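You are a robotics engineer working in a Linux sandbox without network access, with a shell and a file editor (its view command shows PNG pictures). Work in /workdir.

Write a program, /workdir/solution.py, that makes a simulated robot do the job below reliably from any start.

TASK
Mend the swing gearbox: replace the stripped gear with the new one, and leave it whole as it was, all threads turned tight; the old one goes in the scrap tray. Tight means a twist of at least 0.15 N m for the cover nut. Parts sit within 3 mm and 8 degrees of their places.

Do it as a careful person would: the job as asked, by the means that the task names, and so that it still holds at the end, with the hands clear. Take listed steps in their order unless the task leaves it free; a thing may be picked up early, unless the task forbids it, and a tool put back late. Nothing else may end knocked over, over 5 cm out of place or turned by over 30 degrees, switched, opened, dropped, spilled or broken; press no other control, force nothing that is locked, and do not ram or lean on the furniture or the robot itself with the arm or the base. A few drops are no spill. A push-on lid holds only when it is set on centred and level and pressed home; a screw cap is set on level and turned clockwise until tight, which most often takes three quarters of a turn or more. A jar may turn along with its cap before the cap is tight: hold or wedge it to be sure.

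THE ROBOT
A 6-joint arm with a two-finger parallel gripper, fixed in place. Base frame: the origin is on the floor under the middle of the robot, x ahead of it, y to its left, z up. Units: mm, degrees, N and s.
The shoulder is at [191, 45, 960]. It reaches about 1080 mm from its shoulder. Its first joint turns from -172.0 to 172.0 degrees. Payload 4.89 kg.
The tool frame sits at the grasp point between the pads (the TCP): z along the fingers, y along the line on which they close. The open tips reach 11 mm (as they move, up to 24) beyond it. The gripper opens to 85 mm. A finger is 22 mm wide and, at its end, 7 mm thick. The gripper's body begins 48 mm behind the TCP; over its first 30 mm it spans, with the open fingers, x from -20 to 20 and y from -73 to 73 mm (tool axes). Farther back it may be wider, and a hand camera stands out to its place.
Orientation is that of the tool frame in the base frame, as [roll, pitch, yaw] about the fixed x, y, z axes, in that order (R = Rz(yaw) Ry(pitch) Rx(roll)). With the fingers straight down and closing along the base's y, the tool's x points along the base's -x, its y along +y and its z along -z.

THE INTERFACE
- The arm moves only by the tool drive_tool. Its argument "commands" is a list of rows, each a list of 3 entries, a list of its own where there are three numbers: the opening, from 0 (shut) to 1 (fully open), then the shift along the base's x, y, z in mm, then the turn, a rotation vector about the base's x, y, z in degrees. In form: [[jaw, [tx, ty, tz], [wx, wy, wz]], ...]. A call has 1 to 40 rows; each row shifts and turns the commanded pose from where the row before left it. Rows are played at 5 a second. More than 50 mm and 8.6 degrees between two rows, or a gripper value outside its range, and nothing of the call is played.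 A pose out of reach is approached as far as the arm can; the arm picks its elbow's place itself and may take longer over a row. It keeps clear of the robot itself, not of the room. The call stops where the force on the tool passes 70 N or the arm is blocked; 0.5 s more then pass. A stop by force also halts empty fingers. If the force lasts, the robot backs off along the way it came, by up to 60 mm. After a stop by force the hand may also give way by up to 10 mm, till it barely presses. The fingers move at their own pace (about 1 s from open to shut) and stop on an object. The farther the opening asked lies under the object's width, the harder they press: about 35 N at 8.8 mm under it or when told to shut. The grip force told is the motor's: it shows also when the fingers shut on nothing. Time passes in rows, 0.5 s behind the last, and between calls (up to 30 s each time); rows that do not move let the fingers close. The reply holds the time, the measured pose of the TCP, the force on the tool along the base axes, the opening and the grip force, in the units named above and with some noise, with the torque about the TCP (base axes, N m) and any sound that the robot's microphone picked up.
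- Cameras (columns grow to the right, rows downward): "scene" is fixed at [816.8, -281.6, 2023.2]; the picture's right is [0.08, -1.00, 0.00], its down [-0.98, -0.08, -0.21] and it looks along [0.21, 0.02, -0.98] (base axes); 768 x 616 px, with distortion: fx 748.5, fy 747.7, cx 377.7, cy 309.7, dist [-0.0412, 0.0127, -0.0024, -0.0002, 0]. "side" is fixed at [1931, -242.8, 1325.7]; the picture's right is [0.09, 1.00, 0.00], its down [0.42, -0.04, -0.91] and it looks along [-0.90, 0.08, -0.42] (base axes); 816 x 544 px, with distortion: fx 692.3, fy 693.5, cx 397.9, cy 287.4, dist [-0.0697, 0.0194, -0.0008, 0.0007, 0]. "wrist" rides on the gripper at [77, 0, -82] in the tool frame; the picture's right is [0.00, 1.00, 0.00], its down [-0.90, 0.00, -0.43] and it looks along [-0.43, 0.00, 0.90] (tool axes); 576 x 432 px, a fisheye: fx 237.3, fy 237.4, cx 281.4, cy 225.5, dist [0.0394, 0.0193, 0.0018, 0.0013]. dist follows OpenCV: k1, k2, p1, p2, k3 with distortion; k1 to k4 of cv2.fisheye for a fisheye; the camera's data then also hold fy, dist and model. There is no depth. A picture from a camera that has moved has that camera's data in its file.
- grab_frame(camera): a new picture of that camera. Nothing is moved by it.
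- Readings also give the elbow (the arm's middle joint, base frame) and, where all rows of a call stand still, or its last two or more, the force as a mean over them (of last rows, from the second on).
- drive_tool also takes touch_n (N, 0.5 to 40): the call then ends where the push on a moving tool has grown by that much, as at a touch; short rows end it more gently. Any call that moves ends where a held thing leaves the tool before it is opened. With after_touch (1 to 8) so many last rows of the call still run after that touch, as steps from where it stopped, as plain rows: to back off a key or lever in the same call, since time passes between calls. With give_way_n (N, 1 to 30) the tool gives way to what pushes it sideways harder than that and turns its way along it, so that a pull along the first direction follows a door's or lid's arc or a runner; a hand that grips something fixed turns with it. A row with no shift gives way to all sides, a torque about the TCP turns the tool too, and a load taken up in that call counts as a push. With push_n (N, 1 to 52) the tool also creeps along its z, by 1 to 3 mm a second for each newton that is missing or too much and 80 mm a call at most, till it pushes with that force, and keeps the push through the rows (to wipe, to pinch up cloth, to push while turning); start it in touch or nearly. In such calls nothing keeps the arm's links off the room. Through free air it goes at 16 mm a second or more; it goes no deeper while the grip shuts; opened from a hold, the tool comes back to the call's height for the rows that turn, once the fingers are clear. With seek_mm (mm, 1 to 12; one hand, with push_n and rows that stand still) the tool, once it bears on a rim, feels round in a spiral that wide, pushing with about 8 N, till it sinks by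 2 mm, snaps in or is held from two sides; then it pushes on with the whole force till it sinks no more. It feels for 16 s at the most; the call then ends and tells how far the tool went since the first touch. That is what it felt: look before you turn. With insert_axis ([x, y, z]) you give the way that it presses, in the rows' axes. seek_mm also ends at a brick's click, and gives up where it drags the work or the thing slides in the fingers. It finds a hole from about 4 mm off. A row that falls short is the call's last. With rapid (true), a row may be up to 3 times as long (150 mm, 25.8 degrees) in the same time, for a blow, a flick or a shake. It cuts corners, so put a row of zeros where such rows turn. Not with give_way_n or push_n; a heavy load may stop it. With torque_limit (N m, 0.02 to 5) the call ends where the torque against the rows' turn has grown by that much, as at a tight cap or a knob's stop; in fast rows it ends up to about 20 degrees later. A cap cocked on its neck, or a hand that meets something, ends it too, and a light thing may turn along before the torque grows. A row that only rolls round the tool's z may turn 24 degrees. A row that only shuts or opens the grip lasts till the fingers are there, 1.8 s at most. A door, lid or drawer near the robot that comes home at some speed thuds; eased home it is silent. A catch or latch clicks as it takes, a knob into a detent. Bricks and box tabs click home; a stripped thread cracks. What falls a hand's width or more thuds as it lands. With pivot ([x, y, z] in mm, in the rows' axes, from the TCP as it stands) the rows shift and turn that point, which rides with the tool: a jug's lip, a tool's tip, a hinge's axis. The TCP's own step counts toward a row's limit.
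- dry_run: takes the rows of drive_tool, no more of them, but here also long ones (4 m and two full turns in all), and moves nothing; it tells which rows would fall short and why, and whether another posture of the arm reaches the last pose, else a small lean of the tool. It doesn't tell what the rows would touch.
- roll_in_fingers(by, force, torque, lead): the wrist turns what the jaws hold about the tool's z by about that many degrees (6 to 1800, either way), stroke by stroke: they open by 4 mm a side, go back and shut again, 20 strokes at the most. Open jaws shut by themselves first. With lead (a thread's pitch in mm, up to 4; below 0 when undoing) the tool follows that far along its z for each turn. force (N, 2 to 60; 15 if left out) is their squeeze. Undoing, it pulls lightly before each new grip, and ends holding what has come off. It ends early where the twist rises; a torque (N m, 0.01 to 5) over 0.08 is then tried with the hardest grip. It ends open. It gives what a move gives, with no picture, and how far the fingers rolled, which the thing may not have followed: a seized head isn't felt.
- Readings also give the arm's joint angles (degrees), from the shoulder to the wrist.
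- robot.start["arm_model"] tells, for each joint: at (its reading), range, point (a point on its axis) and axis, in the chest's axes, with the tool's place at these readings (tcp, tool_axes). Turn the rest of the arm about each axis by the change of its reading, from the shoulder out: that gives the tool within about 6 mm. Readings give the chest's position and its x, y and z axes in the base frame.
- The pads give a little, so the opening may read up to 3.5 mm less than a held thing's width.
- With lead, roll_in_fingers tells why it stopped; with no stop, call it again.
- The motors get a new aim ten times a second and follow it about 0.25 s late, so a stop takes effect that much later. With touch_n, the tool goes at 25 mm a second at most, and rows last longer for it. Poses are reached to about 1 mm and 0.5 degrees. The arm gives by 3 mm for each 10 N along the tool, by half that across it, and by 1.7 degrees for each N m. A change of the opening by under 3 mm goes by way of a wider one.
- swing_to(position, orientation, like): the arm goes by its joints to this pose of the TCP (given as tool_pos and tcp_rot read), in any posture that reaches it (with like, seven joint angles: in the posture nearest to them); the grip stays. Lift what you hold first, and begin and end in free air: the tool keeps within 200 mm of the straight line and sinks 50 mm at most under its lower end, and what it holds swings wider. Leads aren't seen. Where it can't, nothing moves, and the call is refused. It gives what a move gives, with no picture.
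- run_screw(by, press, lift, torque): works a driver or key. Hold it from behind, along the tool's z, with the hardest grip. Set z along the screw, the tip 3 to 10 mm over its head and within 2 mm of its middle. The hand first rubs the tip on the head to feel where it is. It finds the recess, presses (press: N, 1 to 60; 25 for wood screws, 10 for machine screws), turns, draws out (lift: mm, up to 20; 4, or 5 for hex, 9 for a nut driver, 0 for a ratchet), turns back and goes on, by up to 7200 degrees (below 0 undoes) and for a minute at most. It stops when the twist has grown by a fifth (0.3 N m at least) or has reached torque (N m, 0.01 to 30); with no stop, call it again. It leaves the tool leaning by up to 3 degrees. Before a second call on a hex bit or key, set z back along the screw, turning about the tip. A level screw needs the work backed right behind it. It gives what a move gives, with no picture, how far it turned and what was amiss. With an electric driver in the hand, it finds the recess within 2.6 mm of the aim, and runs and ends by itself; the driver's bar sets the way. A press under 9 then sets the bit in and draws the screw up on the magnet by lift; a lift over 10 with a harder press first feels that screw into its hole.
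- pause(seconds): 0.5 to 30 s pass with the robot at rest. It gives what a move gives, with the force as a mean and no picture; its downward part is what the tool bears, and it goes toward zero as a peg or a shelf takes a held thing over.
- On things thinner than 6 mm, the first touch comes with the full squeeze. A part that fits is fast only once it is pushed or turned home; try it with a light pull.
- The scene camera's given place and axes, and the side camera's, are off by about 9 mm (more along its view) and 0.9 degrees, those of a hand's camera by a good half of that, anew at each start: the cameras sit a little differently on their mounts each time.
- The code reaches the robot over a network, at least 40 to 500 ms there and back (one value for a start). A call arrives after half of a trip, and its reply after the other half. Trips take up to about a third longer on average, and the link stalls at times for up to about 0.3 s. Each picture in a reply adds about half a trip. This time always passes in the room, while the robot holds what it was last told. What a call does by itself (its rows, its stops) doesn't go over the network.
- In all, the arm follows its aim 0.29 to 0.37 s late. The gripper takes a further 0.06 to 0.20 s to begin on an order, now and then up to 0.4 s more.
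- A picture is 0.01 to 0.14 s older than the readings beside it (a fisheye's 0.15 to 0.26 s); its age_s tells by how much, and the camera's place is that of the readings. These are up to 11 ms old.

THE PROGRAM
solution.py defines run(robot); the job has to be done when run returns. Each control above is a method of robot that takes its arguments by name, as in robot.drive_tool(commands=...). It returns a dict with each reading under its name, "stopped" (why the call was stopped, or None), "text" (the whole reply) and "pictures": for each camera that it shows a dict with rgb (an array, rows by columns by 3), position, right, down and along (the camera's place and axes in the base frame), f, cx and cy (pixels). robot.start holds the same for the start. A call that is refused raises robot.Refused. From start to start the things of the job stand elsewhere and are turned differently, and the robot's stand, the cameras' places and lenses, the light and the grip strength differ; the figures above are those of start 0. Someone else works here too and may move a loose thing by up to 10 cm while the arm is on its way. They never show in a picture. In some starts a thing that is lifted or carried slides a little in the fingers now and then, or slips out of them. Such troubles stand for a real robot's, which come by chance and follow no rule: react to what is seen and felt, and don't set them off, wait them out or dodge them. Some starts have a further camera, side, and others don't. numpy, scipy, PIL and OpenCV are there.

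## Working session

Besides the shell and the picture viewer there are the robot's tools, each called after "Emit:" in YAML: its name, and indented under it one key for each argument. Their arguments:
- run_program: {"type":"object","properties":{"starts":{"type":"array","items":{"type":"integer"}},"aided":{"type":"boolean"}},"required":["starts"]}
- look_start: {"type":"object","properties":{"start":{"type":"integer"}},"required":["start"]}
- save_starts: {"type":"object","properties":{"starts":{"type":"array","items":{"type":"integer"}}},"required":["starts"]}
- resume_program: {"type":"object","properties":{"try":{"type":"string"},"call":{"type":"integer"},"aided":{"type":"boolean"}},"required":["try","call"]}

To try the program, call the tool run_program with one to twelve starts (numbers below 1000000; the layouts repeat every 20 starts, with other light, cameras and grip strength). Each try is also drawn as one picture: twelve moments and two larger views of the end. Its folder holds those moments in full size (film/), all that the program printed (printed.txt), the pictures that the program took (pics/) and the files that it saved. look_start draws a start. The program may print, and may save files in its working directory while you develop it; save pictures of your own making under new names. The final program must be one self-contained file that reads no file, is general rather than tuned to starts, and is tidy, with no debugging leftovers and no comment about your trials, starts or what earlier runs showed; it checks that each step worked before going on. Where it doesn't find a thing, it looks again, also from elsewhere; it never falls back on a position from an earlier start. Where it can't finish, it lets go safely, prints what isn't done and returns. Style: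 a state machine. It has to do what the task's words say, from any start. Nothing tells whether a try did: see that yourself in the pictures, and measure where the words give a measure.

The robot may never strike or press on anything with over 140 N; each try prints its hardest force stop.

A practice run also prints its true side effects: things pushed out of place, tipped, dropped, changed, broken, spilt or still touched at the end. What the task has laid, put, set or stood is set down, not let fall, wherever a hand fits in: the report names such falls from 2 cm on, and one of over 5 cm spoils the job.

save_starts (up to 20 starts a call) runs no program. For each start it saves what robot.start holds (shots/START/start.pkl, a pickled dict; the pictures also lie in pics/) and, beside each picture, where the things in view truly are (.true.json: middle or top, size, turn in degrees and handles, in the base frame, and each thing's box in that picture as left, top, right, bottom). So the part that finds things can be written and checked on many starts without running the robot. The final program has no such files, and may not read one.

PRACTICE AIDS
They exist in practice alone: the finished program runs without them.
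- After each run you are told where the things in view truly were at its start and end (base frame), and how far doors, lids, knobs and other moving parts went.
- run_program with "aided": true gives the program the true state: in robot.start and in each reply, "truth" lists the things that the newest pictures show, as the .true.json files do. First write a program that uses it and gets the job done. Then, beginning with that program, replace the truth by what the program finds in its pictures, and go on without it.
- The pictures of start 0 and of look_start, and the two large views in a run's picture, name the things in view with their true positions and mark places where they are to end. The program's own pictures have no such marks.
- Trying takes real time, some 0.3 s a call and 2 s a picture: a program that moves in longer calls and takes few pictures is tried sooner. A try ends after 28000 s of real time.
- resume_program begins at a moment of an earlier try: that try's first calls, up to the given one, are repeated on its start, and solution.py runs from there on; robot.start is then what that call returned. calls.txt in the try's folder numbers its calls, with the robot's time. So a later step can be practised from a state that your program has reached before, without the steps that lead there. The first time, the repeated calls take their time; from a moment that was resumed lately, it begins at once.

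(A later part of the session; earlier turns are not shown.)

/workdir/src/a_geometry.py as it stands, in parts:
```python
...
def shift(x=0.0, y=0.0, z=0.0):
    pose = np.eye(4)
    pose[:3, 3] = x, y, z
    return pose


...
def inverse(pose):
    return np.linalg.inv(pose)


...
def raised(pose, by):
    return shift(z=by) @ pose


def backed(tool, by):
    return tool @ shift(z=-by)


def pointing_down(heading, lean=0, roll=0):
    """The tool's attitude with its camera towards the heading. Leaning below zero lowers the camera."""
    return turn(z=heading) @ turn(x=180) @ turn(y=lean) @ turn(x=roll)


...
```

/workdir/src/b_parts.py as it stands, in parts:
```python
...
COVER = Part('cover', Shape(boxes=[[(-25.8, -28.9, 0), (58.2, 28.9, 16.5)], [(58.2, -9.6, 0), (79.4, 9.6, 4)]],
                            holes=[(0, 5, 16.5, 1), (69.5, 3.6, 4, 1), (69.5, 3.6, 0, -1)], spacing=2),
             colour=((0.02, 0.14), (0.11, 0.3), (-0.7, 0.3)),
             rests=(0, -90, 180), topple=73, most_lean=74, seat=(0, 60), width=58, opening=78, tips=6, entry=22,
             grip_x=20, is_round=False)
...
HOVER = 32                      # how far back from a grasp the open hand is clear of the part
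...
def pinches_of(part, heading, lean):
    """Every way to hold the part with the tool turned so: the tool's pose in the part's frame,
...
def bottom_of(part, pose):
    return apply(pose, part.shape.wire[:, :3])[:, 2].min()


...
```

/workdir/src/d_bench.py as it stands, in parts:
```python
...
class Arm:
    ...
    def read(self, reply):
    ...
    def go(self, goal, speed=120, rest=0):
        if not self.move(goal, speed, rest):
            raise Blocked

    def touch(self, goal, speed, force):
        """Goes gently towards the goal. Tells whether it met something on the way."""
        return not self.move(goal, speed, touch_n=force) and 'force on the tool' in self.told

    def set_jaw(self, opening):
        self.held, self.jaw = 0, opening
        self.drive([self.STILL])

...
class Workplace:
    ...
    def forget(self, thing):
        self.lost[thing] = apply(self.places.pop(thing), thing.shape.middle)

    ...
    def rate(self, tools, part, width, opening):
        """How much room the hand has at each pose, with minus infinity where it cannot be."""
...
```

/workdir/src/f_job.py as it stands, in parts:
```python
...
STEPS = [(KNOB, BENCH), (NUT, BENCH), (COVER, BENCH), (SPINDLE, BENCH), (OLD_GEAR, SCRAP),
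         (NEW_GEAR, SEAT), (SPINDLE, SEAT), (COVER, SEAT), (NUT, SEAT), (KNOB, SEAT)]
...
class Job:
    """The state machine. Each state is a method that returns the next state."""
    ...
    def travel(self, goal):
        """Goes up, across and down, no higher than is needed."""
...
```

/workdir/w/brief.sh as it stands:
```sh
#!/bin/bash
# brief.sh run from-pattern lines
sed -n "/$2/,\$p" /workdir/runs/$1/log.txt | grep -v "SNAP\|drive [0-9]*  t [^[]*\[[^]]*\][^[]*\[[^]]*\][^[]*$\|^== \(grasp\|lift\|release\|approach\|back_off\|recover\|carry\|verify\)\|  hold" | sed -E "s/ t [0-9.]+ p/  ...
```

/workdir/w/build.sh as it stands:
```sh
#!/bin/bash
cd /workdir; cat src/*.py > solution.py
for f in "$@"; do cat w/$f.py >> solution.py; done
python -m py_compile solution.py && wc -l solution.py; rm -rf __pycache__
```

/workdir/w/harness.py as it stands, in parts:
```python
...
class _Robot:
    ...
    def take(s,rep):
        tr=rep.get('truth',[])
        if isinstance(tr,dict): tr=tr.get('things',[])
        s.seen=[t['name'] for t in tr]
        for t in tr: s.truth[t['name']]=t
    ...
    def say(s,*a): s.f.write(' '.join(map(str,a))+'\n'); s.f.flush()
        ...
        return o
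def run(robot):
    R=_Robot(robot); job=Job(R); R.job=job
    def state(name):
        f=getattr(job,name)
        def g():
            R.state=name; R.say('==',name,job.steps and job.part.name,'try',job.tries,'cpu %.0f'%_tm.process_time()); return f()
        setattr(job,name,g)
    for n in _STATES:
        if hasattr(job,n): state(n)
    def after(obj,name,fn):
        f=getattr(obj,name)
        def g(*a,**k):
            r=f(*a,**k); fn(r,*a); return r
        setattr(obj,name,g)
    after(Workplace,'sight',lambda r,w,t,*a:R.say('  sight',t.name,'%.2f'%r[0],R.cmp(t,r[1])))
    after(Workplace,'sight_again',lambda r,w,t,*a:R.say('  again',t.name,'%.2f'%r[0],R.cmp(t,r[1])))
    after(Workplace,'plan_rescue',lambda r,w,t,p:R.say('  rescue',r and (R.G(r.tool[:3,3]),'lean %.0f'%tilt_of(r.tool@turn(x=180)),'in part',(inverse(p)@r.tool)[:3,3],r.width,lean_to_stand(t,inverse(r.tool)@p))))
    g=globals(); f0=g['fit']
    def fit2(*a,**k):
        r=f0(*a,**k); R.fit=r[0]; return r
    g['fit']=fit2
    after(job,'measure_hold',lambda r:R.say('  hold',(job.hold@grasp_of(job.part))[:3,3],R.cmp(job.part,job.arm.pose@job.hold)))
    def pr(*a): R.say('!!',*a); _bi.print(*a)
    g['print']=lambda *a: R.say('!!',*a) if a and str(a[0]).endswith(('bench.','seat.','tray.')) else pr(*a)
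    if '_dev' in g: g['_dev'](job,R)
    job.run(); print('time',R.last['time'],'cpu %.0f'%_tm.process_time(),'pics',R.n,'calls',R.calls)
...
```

Emit:
run_program:
  starts: [100,101,102,103,104,105,106,107,108,109]

```text
start 100: the program ran to its end; ended at 776 s after 245 calls; force stops 0; side effects: none; picture: runs/041_start100/film.png
truly, at the start (base frame, mm): new gear middle [804.0, -396.0, 774.0], turned -167.0 degrees; gearbox cover middle [828.0, -212.0, 828.0], turned 45.0 degrees; cover nut middle [858.0, -182.0, 837.0], turned 45.0 degrees; swing knob middle [809.0, -231.0, 855.0], turned 45.0 degrees; scrap top [932.0, -127.0, 764.0], turned 118.0 degrees; woven basket middle [620.0, 52.0, 809.0], turned -135.0 degrees; cream fan top cover middle [403.0, 75.0, 817.0], turned -65.0 degrees; cream fan stator middle [403.0, 75.0, 837.0], turned -65.0 degrees; steel bush middle [506.0, 258.0, 770.0], turned -135.0 degrees; winding wire spool middle [633.0, 300.0, 787.0], turned -135.0 degrees; cream fan bottom cover middle [403.0, 75.0, 778.0], turned -65.0 degrees; steel mesh middle [728.0, 191.0, 762.0], turned -135.0 degrees; bunch of burnt copper wire middle [808.0, 336.0, 879.0], turned -135.0 degrees; winder crank middle [806.0, 362.0, 867.0], turned to 0.0 degrees (shut 0.0, open 360.0); bunch of burnt copper wire middle [835.0, 363.0, 879.0], turned -45.0 degrees; turn counter middle [825.0, 318.0, 827.0], turned to 0.0 degrees (shut 0.0, open 360.0)
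truly, at the end (base frame, mm): new gear middle [828.0, -211.0, 818.0], turned -166.0 degrees; gearbox cover middle [828.0, -212.0, 828.0], turned 45.0 degrees; cover nut middle [858.0, -182.0, 837.0], turned 2.0 degrees; swing knob middle [809.0, -231.0, 855.0], turned 45.0 degrees; stripped gear middle [933.0, -126.0, 778.0], turned 45.0 degrees; scrap top [932.0, -127.0, 764.0], turned 118.0 degrees; wire brush middle [810.0, -60.0, 780.0], turned -138.0 degrees; scrap tray middle [932.0, -127.0, 771.0], turned 118.0 degrees; insulating tape middle [601.0, -134.0, 769.0], turned -135.0 degrees; paint brush middle [792.0, 14.0, 768.0], turned -127.0 degrees; woven basket middle [620.0, 52.0, 809.0], turned -135.0 degrees
truly, parts that move: winder crank turns from 0 (shut) to 360 (open) degrees: 0 at the start, 0 to 0 on the way, 0 at the end; turn counter turns from 0 (shut) to 360 (open) degrees: 0 at the start, 0 to 0 on the way, 0 at the end; tare key slides from 0 (shut) to 2 (open) mm: -0 at the start, -0 to -0 on the way, -0 at the end
The knob is on the bench.
The cover nut is on the bench.
The cover is on the bench.
The clutch spindle is on the bench.
The stripped gear is in the scrap tray.
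The new gear is at its seat.
The clutch spindle is at its seat.
The cover is at its seat.
The cover nut is at its seat.
The knob is at its seat.
The gearbox is mended.

start 101: the program ran to its end; ended at 901 s after 258 calls; force stops 0; side effects: none; picture: runs/041_start101/film.png
truly, at the start (base frame, mm): new gear middle [831.0, -193.0, 774.0], turned 103.0 degrees; gearbox cover middle [757.0, -141.0, 828.0], turned 45.0 degrees; cover nut middle [787.0, -111.0, 837.0], turned 45.0 degrees; swing knob middle [738.0, -160.0, 855.0], turned 45.0 degrees; scrap top [882.0, -51.0, 764.0], turned 48.0 degrees; woven basket middle [549.0, 122.0, 809.0], turned -135.0 degrees; cream fan top cover middle [332.0, 146.0, 817.0], turned -65.0 degrees; insulating tape middle [530.0, -64.0, 769.0], turned -135.0 degrees; wire brush middle [739.0, 11.0, 780.0], turned -138.0 degrees; paint brush middle [721.0, 85.0, 768.0], turned -127.0 degrees; cream fan stator middle [332.0, 146.0, 837.0], turned -65.0 degrees; cream fan bottom cover middle [332.0, 146.0, 778.0], turned -65.0 degrees; steel mesh middle [658.0, 262.0, 762.0], turned -135.0 degrees; winding wire spool middle [562.0, 370.0, 787.0], turned -135.0 degrees; steel bush middle [435.0, 328.0, 770.0], turned -135.0 degrees; bunch of burnt copper wire middle [737.0, 407.0, 879.0], turned -135.0 degrees
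truly, at the end (base frame, mm): new gear middle [757.0, -140.0, 818.0], turned 104.0 degrees; gearbox cover middle [757.0, -141.0, 828.0], turned 44.0 degrees; cover nut middle [787.0, -111.0, 837.0], turned -13.0 degrees; swing knob middle [738.0, -160.0, 855.0], turned 45.0 degrees; stripped gear middle [882.0, -51.0, 778.0], turned 45.0 degrees; scrap top [882.0, -51.0, 764.0], turned 48.0 degrees; wire brush middle [739.0, 11.0, 780.0], turned -138.0 degrees; scrap tray middle [882.0, -51.0, 771.0], turned 48.0 degrees; insulating tape middle [530.0, -64.0, 769.0], turned -135.0 degrees; paint brush middle [721.0, 85.0, 768.0], turned -127.0 degrees; woven basket middle [549.0, 122.0, 809.0], turned -135.0 degrees
truly, parts that move: tare key slides from 0 (shut) to 2 (open) mm: -0 at the start, -0 to -0 on the way, -0 at the end
The knob is on the bench.
The cover nut is on the bench.
The cover is on the bench.
The clutch spindle is on the bench.
The stripped gear is in the scrap tray.
The new gear is at its seat.
The clutch spindle is at its seat.
The cover slipped.
The cover is at its seat.
The cover nut is at its seat.
The knob is at its seat.
The gearbox is mended.

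start 102: the program ran to its end; ended at 811 s after 243 calls; force stops 0; side effects: none; picture: runs/041_start102/film.png
truly, at the start (base frame, mm): new gear middle [688.0, 372.0, 774.0], turned 66.0 degrees; gearbox cover middle [585.0, 386.0, 828.0], turned 90.0 degrees; cover nut middle [585.0, 428.0, 837.0], turned 90.0 degrees; swing knob middle [585.0, 358.0, 855.0], turned 90.0 degrees; scrap top [570.0, 519.0, 764.0], turned -99.0 degrees; insulating tape middle [370.0, 280.0, 769.0], turned -90.0 degrees; wire brush middle [465.0, 480.0, 780.0], turned -93.0 degrees
truly, at the end (base frame, mm): new gear middle [585.0, 386.0, 818.0], turned 66.0 degrees; gearbox cover middle [585.0, 386.0, 828.0], turned 90.0 degrees; cover nut middle [585.0, 428.0, 837.0], turned 75.0 degrees; swing knob middle [585.0, 359.0, 855.0], turned 90.0 degrees; stripped gear middle [571.0, 520.0, 778.0], turned 90.0 degrees; scrap top [570.0, 519.0, 764.0], turned -99.0 degrees; wire brush middle [465.0, 480.0, 780.0], turned -93.0 degrees; scrap tray middle [570.0, 519.0, 771.0], turned -99.0 degrees; insulating tape middle [370.0, 280.0, 769.0], turned -90.0 degrees; paint brush middle [400.0, 520.0, 768.0], turned -82.0 degrees; woven basket middle [252.0, 425.0, 809.0], turned -90.0 degrees
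truly, parts that move: tare key slides from 0 (shut) to 2 (open) mm: -0 at the start, -0 to -0 on the way, -0 at the end
The knob is on the bench.
The cover nut is on the bench.
The cover is on the bench.
The clutch spindle is on the bench.
The stripped gear is in the scrap tray.
The new gear is at its seat.
The clutch spindle is at its seat.
The cover is at its seat.
The cover nut is at its seat.
The knob is at its seat.
The gearbox is mended.

start 103: the program ran to its end; ended at 797 s after 243 calls; force stops 0; side effects: none; picture: runs/041_start103/film.png
truly, at the start (base frame, mm): new gear middle [346.0, -638.0, 774.0], turned 161.0 degrees; gearbox cover middle [386.0, -535.0, 828.0], turned 0.0 degrees; cover nut middle [428.0, -535.0, 837.0], turned 0.0 degrees; swing knob middle [359.0, -535.0, 855.0], turned 0.0 degrees; scrap top [537.0, -560.0, 764.0], turned 3.0 degrees; insulating tape middle [280.0, -320.0, 769.0], turned 180.0 degrees; wire brush middle [480.0, -415.0, 780.0], turned 177.0 degrees
truly, at the end (base frame, mm): new gear middle [386.0, -535.0, 818.0], turned 160.0 degrees; gearbox cover middle [385.0, -535.0, 828.0], turned 0.0 degrees; cover nut middle [428.0, -535.0, 837.0], turned -43.0 degrees; swing knob middle [359.0, -535.0, 855.0], turned 0.0 degrees; stripped gear middle [539.0, -559.0, 778.0], turned 0.0 degrees; scrap top [537.0, -560.0, 764.0], turned 3.0 degrees; wire brush middle [480.0, -415.0, 780.0], turned 177.0 degrees; scrap tray middle [537.0, -560.0, 771.0], turned 3.0 degrees; insulating tape middle [280.0, -320.0, 769.0], turned 180.0 degrees; paint brush middle [520.0, -350.0, 768.0], turned -172.0 degrees; woven basket middle [425.0, -202.0, 809.0], turned 180.0 degrees
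truly, parts that move: tare key slides from 0 (shut) to 2 (open) mm: -0 at the start, -0 to -0 on the way, -0 at the end
The knob is on the bench.
The cover nut is on the bench.
The cover is on the bench.
The clutch spindle is on the bench.
The stripped gear is in the scrap tray.
The new gear is at its seat.
The clutch spindle is at its seat.
The cover is at its seat.
The cover nut is at its seat.
The knob is at its seat.
The gearbox is mended.

start 104: the program ran to its end; ended at 766 s after 248 calls; force stops 0; side effects: none; picture: runs/041_start104/film.png
truly, at the start (base frame, mm): new gear middle [764.0, -330.0, 774.0], turned 2.0 degrees; gearbox cover middle [792.0, -176.0, 828.0], turned 45.0 degrees; cover nut middle [822.0, -146.0, 837.0], turned 45.0 degrees; swing knob middle [773.0, -195.0, 855.0], turned 45.0 degrees; scrap top [897.0, -90.0, 764.0], turned -71.0 degrees; insulating tape middle [566.0, -99.0, 769.0], turned -135.0 degrees; cream fan top cover middle [368.0, 110.0, 817.0], turned -65.0 degrees
truly, at the end (base frame, mm): new gear middle [793.0, -176.0, 818.0], turned -68.0 degrees; gearbox cover middle [792.0, -176.0, 828.0], turned 45.0 degrees; cover nut middle [822.0, -146.0, 837.0], turned 21.0 degrees; swing knob middle [774.0, -195.0, 855.0], turned 45.0 degrees; stripped gear middle [897.0, -91.0, 778.0], turned 45.0 degrees; scrap top [897.0, -90.0, 764.0], turned -71.0 degrees; wire brush middle [774.0, -25.0, 780.0], turned -138.0 degrees; scrap tray middle [897.0, -90.0, 771.0], turned -71.0 degrees; insulating tape middle [566.0, -99.0, 769.0], turned -135.0 degrees; paint brush middle [757.0, 50.0, 768.0], turned -127.0 degrees; woven basket middle [585.0, 87.0, 809.0], turned -135.0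 degrees
truly, parts that move: tare key slides from 0 (shut) to 2 (open) mm: -0 at the start, -0 to -0 on the way, -0 at the end
The knob is on the bench.
The cover nut is on the bench.
The cover is on the bench.
The clutch spindle is on the bench.
The stripped gear is in the scrap tray.
The new gear is at its seat.
The clutch spindle is at its seat.
The cover is at its seat.
The cover nut is at its seat.
The knob is at its seat.
The gearbox is mended.

start 105: the program ran to its end; ended at 828 s after 253 calls; force stops 0; side effects: none; picture: runs/041_start105/film.png
truly, at the start (base frame, mm): new gear middle [775.0, -346.0, 774.0], turned 84.0 degrees; gearbox cover middle [757.0, -212.0, 828.0], turned 45.0 degrees; cover nut middle [787.0, -182.0, 837.0], turned 45.0 degrees; swing knob middle [738.0, -231.0, 855.0], turned 45.0 degrees; scrap top [882.0, -122.0, 764.0], turned 48.0 degrees; insulating tape middle [530.0, -134.0, 769.0], turned -135.0 degrees
truly, at the end (base frame, mm): new gear middle [758.0, -211.0, 818.0], turned 88.0 degrees; gearbox cover middle [756.0, -212.0, 828.0], turned 45.0 degrees; cover nut middle [787.0, -182.0, 837.0], turned -22.0 degrees; swing knob middle [738.0, -231.0, 855.0], turned 45.0 degrees; stripped gear middle [883.0, -122.0, 778.0], turned 45.0 degrees; scrap top [882.0, -122.0, 764.0], turned 48.0 degrees; wire brush middle [739.0, -60.0, 780.0], turned -138.0 degrees; scrap tray middle [882.0, -122.0, 771.0], turned 48.0 degrees; insulating tape middle [530.0, -134.0, 769.0], turned -135.0 degrees; paint brush middle [721.0, 14.0, 768.0], turned -127.0 degrees; woven basket middle [549.0, 52.0, 809.0], turned -135.0 degrees
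truly, parts that move: tare key slides from 0 (shut) to 2 (open) mm: -0 at the start, -0 to -0 on the way, -0 at the end
The knob is on the bench.
The cover nut is on the bench.
The cover is on the bench.
The clutch spindle is on the bench.
The stripped gear is in the scrap tray.
The new gear is at its seat.
The clutch spindle is at its seat.
The cover is at its seat.
The cover nut is at its seat.
The knob is at its seat.
The gearbox is mended.

start 106: the program ran to its end; ended at 896 s after 264 calls; force stops 0; side effects: none; picture: runs/041_start106/film.png
truly, at the start (base frame, mm): new gear middle [824.0, -220.0, 774.0], turned 21.0 degrees; gearbox cover middle [792.0, -106.0, 828.0], turned 45.0 degrees; cover nut middle [822.0, -76.0, 837.0], turned 45.0 degrees; swing knob middle [773.0, -125.0, 855.0], turned 45.0 degrees; scrap top [917.0, -16.0, 764.0], turned 48.0 degrees; woven basket middle [585.0, 158.0, 809.0], turned -135.0 degrees; cream fan top cover middle [368.0, 181.0, 817.0], turned -65.0 degrees; cream fan stator middle [368.0, 181.0, 837.0], turned -65.0 degrees; cream fan bottom cover middle [368.0, 181.0, 778.0], turned -65.0 degrees; steel bush middle [471.0, 364.0, 770.0], turned -135.0 degrees; winding wire spool middle [597.0, 406.0, 787.0], turned -135.0 degrees; steel mesh middle [693.0, 297.0, 762.0], turned -135.0 degrees; insulating tape middle [566.0, -28.0, 769.0], turned -135.0 degrees; bunch of burnt copper wire middle [773.0, 442.0, 879.0], turned -135.0 degrees; bunch of burnt copper wire middle [746.0, 469.0, 879.0], turned 135.0 degrees; paint brush middle [757.0, 120.0, 768.0], turned -127.0 degrees
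truly, at the end (base frame, mm): new gear middle [793.0, -105.0, 818.0], turned -24.0 degrees; gearbox cover middle [792.0, -106.0, 828.0], turned 45.0 degrees; cover nut middle [822.0, -75.0, 837.0], turned 31.0 degrees; swing knob middle [773.0, -125.0, 855.0], turned 45.0 degrees; stripped gear middle [917.0, -16.0, 778.0], turned 44.0 degrees; scrap top [917.0, -16.0, 764.0], turned 48.0 degrees; wire brush middle [774.0, 46.0, 780.0], turned -138.0 degrees; scrap tray middle [917.0, -16.0, 771.0], turned 48.0 degrees; insulating tape middle [566.0, -28.0, 769.0], turned -135.0 degrees; paint brush middle [757.0, 120.0, 768.0], turned -127.0 degrees; woven basket middle [585.0, 158.0, 809.0], turned -135.0 degrees
truly, parts that move: tare key slides from 0 (shut) to 2 (open) mm: -0 at the start, -0 to -0 on the way, -0 at the end
The knob is on the bench.
The cover nut is on the bench.
The cover is on the bench.
The clutch spindle is on the bench.
The stripped gear is in the scrap tray.
The new gear is at its seat.
The clutch spindle is not seen where it was.
The clutch spindle is at its seat.
The cover is at its seat.
The cover nut is at its seat.
The knob is at its seat.
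The gearbox is mended.

start 107: the program ran to its end; ended at 796 s after 249 calls; force stops 0; side effects: none; picture: runs/041_start107/film.png
truly, at the start (base frame, mm): new gear middle [843.0, -148.0, 774.0], turned -19.0 degrees; gearbox cover middle [722.0, -106.0, 828.0], turned 45.0 degrees; cover nut middle [752.0, -76.0, 837.0], turned 45.0 degrees; swing knob middle [703.0, -125.0, 855.0], turned 45.0 degrees; scrap top [846.0, -16.0, 764.0], turned 48.0 degrees
truly, at the end (base frame, mm): new gear middle [722.0, -105.0, 818.0], turned -21.0 degrees; gearbox cover middle [722.0, -105.0, 828.0], turned 45.0 degrees; cover nut middle [752.0, -76.0, 837.0], turned 20.0 degrees; swing knob middle [703.0, -125.0, 855.0], turned 45.0 degrees; stripped gear middle [847.0, -16.0, 778.0], turned 45.0 degrees; scrap top [846.0, -16.0, 764.0], turned 48.0 degrees; wire brush middle [704.0, 46.0, 780.0], turned -138.0 degrees; scrap tray middle [846.0, -16.0, 771.0], turned 48.0 degrees; insulating tape middle [495.0, -28.0, 769.0], turned -135.0 degrees; paint brush middle [686.0, 120.0, 768.0], turned -127.0 degrees; woven basket middle [514.0, 158.0, 809.0], turned -135.0 degrees
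truly, parts that move: tare key slides from 0 (shut) to 2 (open) mm: -0 at the start, -0 to -0 on the way, -0 at the end
The knob is on the bench.
The cover nut is on the bench.
The cover is on the bench.
The clutch spindle is on the bench.
The stripped gear is in the scrap tray.
The new gear is at its seat.
The clutch spindle is at its seat.
The cover is at its seat.
The cover nut is at its seat.
The knob is at its seat.
The gearbox is mended.

start 108: the program ran to its end; ended at 799 s after 252 calls; force stops 0; side effects: none; picture: runs/041_start108/film.png
truly, at the start (base frame, mm): new gear middle [740.0, 243.0, 774.0], turned -168.0 degrees; gearbox cover middle [635.0, 386.0, 828.0], turned 90.0 degrees; cover nut middle [635.0, 428.0, 837.0], turned 90.0 degrees; swing knob middle [635.0, 358.0, 855.0], turned 90.0 degrees; scrap top [660.0, 537.0, 764.0], turned 93.0 degrees
truly, at the end (base frame, mm): new gear middle [635.0, 386.0, 818.0], turned 142.0 degrees; gearbox cover middle [635.0, 385.0, 828.0], turned 90.0 degrees; cover nut middle [635.0, 428.0, 837.0], turned 66.0 degrees; swing knob middle [635.0, 359.0, 855.0], turned 89.0 degrees; stripped gear middle [659.0, 537.0, 778.0], turned 90.0 degrees; scrap top [660.0, 537.0, 764.0], turned 93.0 degrees; wire brush middle [515.0, 480.0, 780.0], turned -93.0 degrees; scrap tray middle [660.0, 537.0, 771.0], turned 93.0 degrees; insulating tape middle [420.0, 280.0, 769.0], turned -90.0 degrees; paint brush middle [450.0, 520.0, 768.0], turned -82.0 degrees; woven basket middle [302.0, 425.0, 809.0], turned -90.0 degrees
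truly, parts that move: tare key slides from 0 (shut) to 2 (open) mm: -0 at the start, -0 to -0 on the way, -0 at the end
The knob is on the bench.
The cover nut is on the bench.
The cover is on the bench.
The clutch spindle is on the bench.
The stripped gear is in the scrap tray.
The new gear is at its seat.
The clutch spindle is at its seat.
The cover is at its seat.
The cover nut is at its seat.
The knob is at its seat.
The gearbox is mended.

start 109: the program ran to its end; ended at 1265 s after 372 calls; force stops 0; side effects: none; picture: runs/041_start109/film.png
truly, at the start (base frame, mm): new gear middle [809.0, -317.0, 774.0], turned -150.0 degrees; gearbox cover middle [757.0, -212.0, 828.0], turned 45.0 degrees; cover nut middle [787.0, -182.0, 837.0], turned 45.0 degrees; swing knob middle [738.0, -231.0, 855.0], turned 45.0 degrees; scrap top [849.0, -114.0, 764.0], turned -146.0 degrees
truly, at the end (base frame, mm): new gear middle [758.0, -211.0, 818.0], turned -151.0 degrees; gearbox cover middle [757.0, -211.0, 828.0], turned 45.0 degrees; cover nut middle [787.0, -182.0, 837.0], turned 8.0 degrees; swing knob middle [738.0, -230.0, 855.0], turned -68.0 degrees; stripped gear middle [850.0, -114.0, 778.0], turned 45.0 degrees; scrap top [849.0, -114.0, 764.0], turned -146.0 degrees; wire brush middle [739.0, -60.0, 780.0], turned -138.0 degrees; scrap tray middle [849.0, -114.0, 771.0], turned -146.0 degrees; insulating tape middle [530.0, -134.0, 769.0], turned -135.0 degrees; paint brush middle [721.0, 14.0, 768.0], turned -127.0 degrees; woven basket middle [549.0, 52.0, 809.0], turned -135.0 degrees
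truly, parts that move: tare key slides from 0 (shut) to 2 (open) mm: -0 at the start, -0 to -0 on the way, -0 at the end
The knob is on the bench.
The cover nut is on the bench.
The cover is on the bench.
The clutch spindle slipped.
The clutch spindle is on the bench.
The stripped gear is in the scrap tray.
The new gear is at its seat.
The clutch spindle is at its seat.
The cover is at its seat.
The cover nut is at its seat.
The knob slipped.
The knob slipped.
The knob slipped.
The knob is at its seat.
The gearbox is mended.
```

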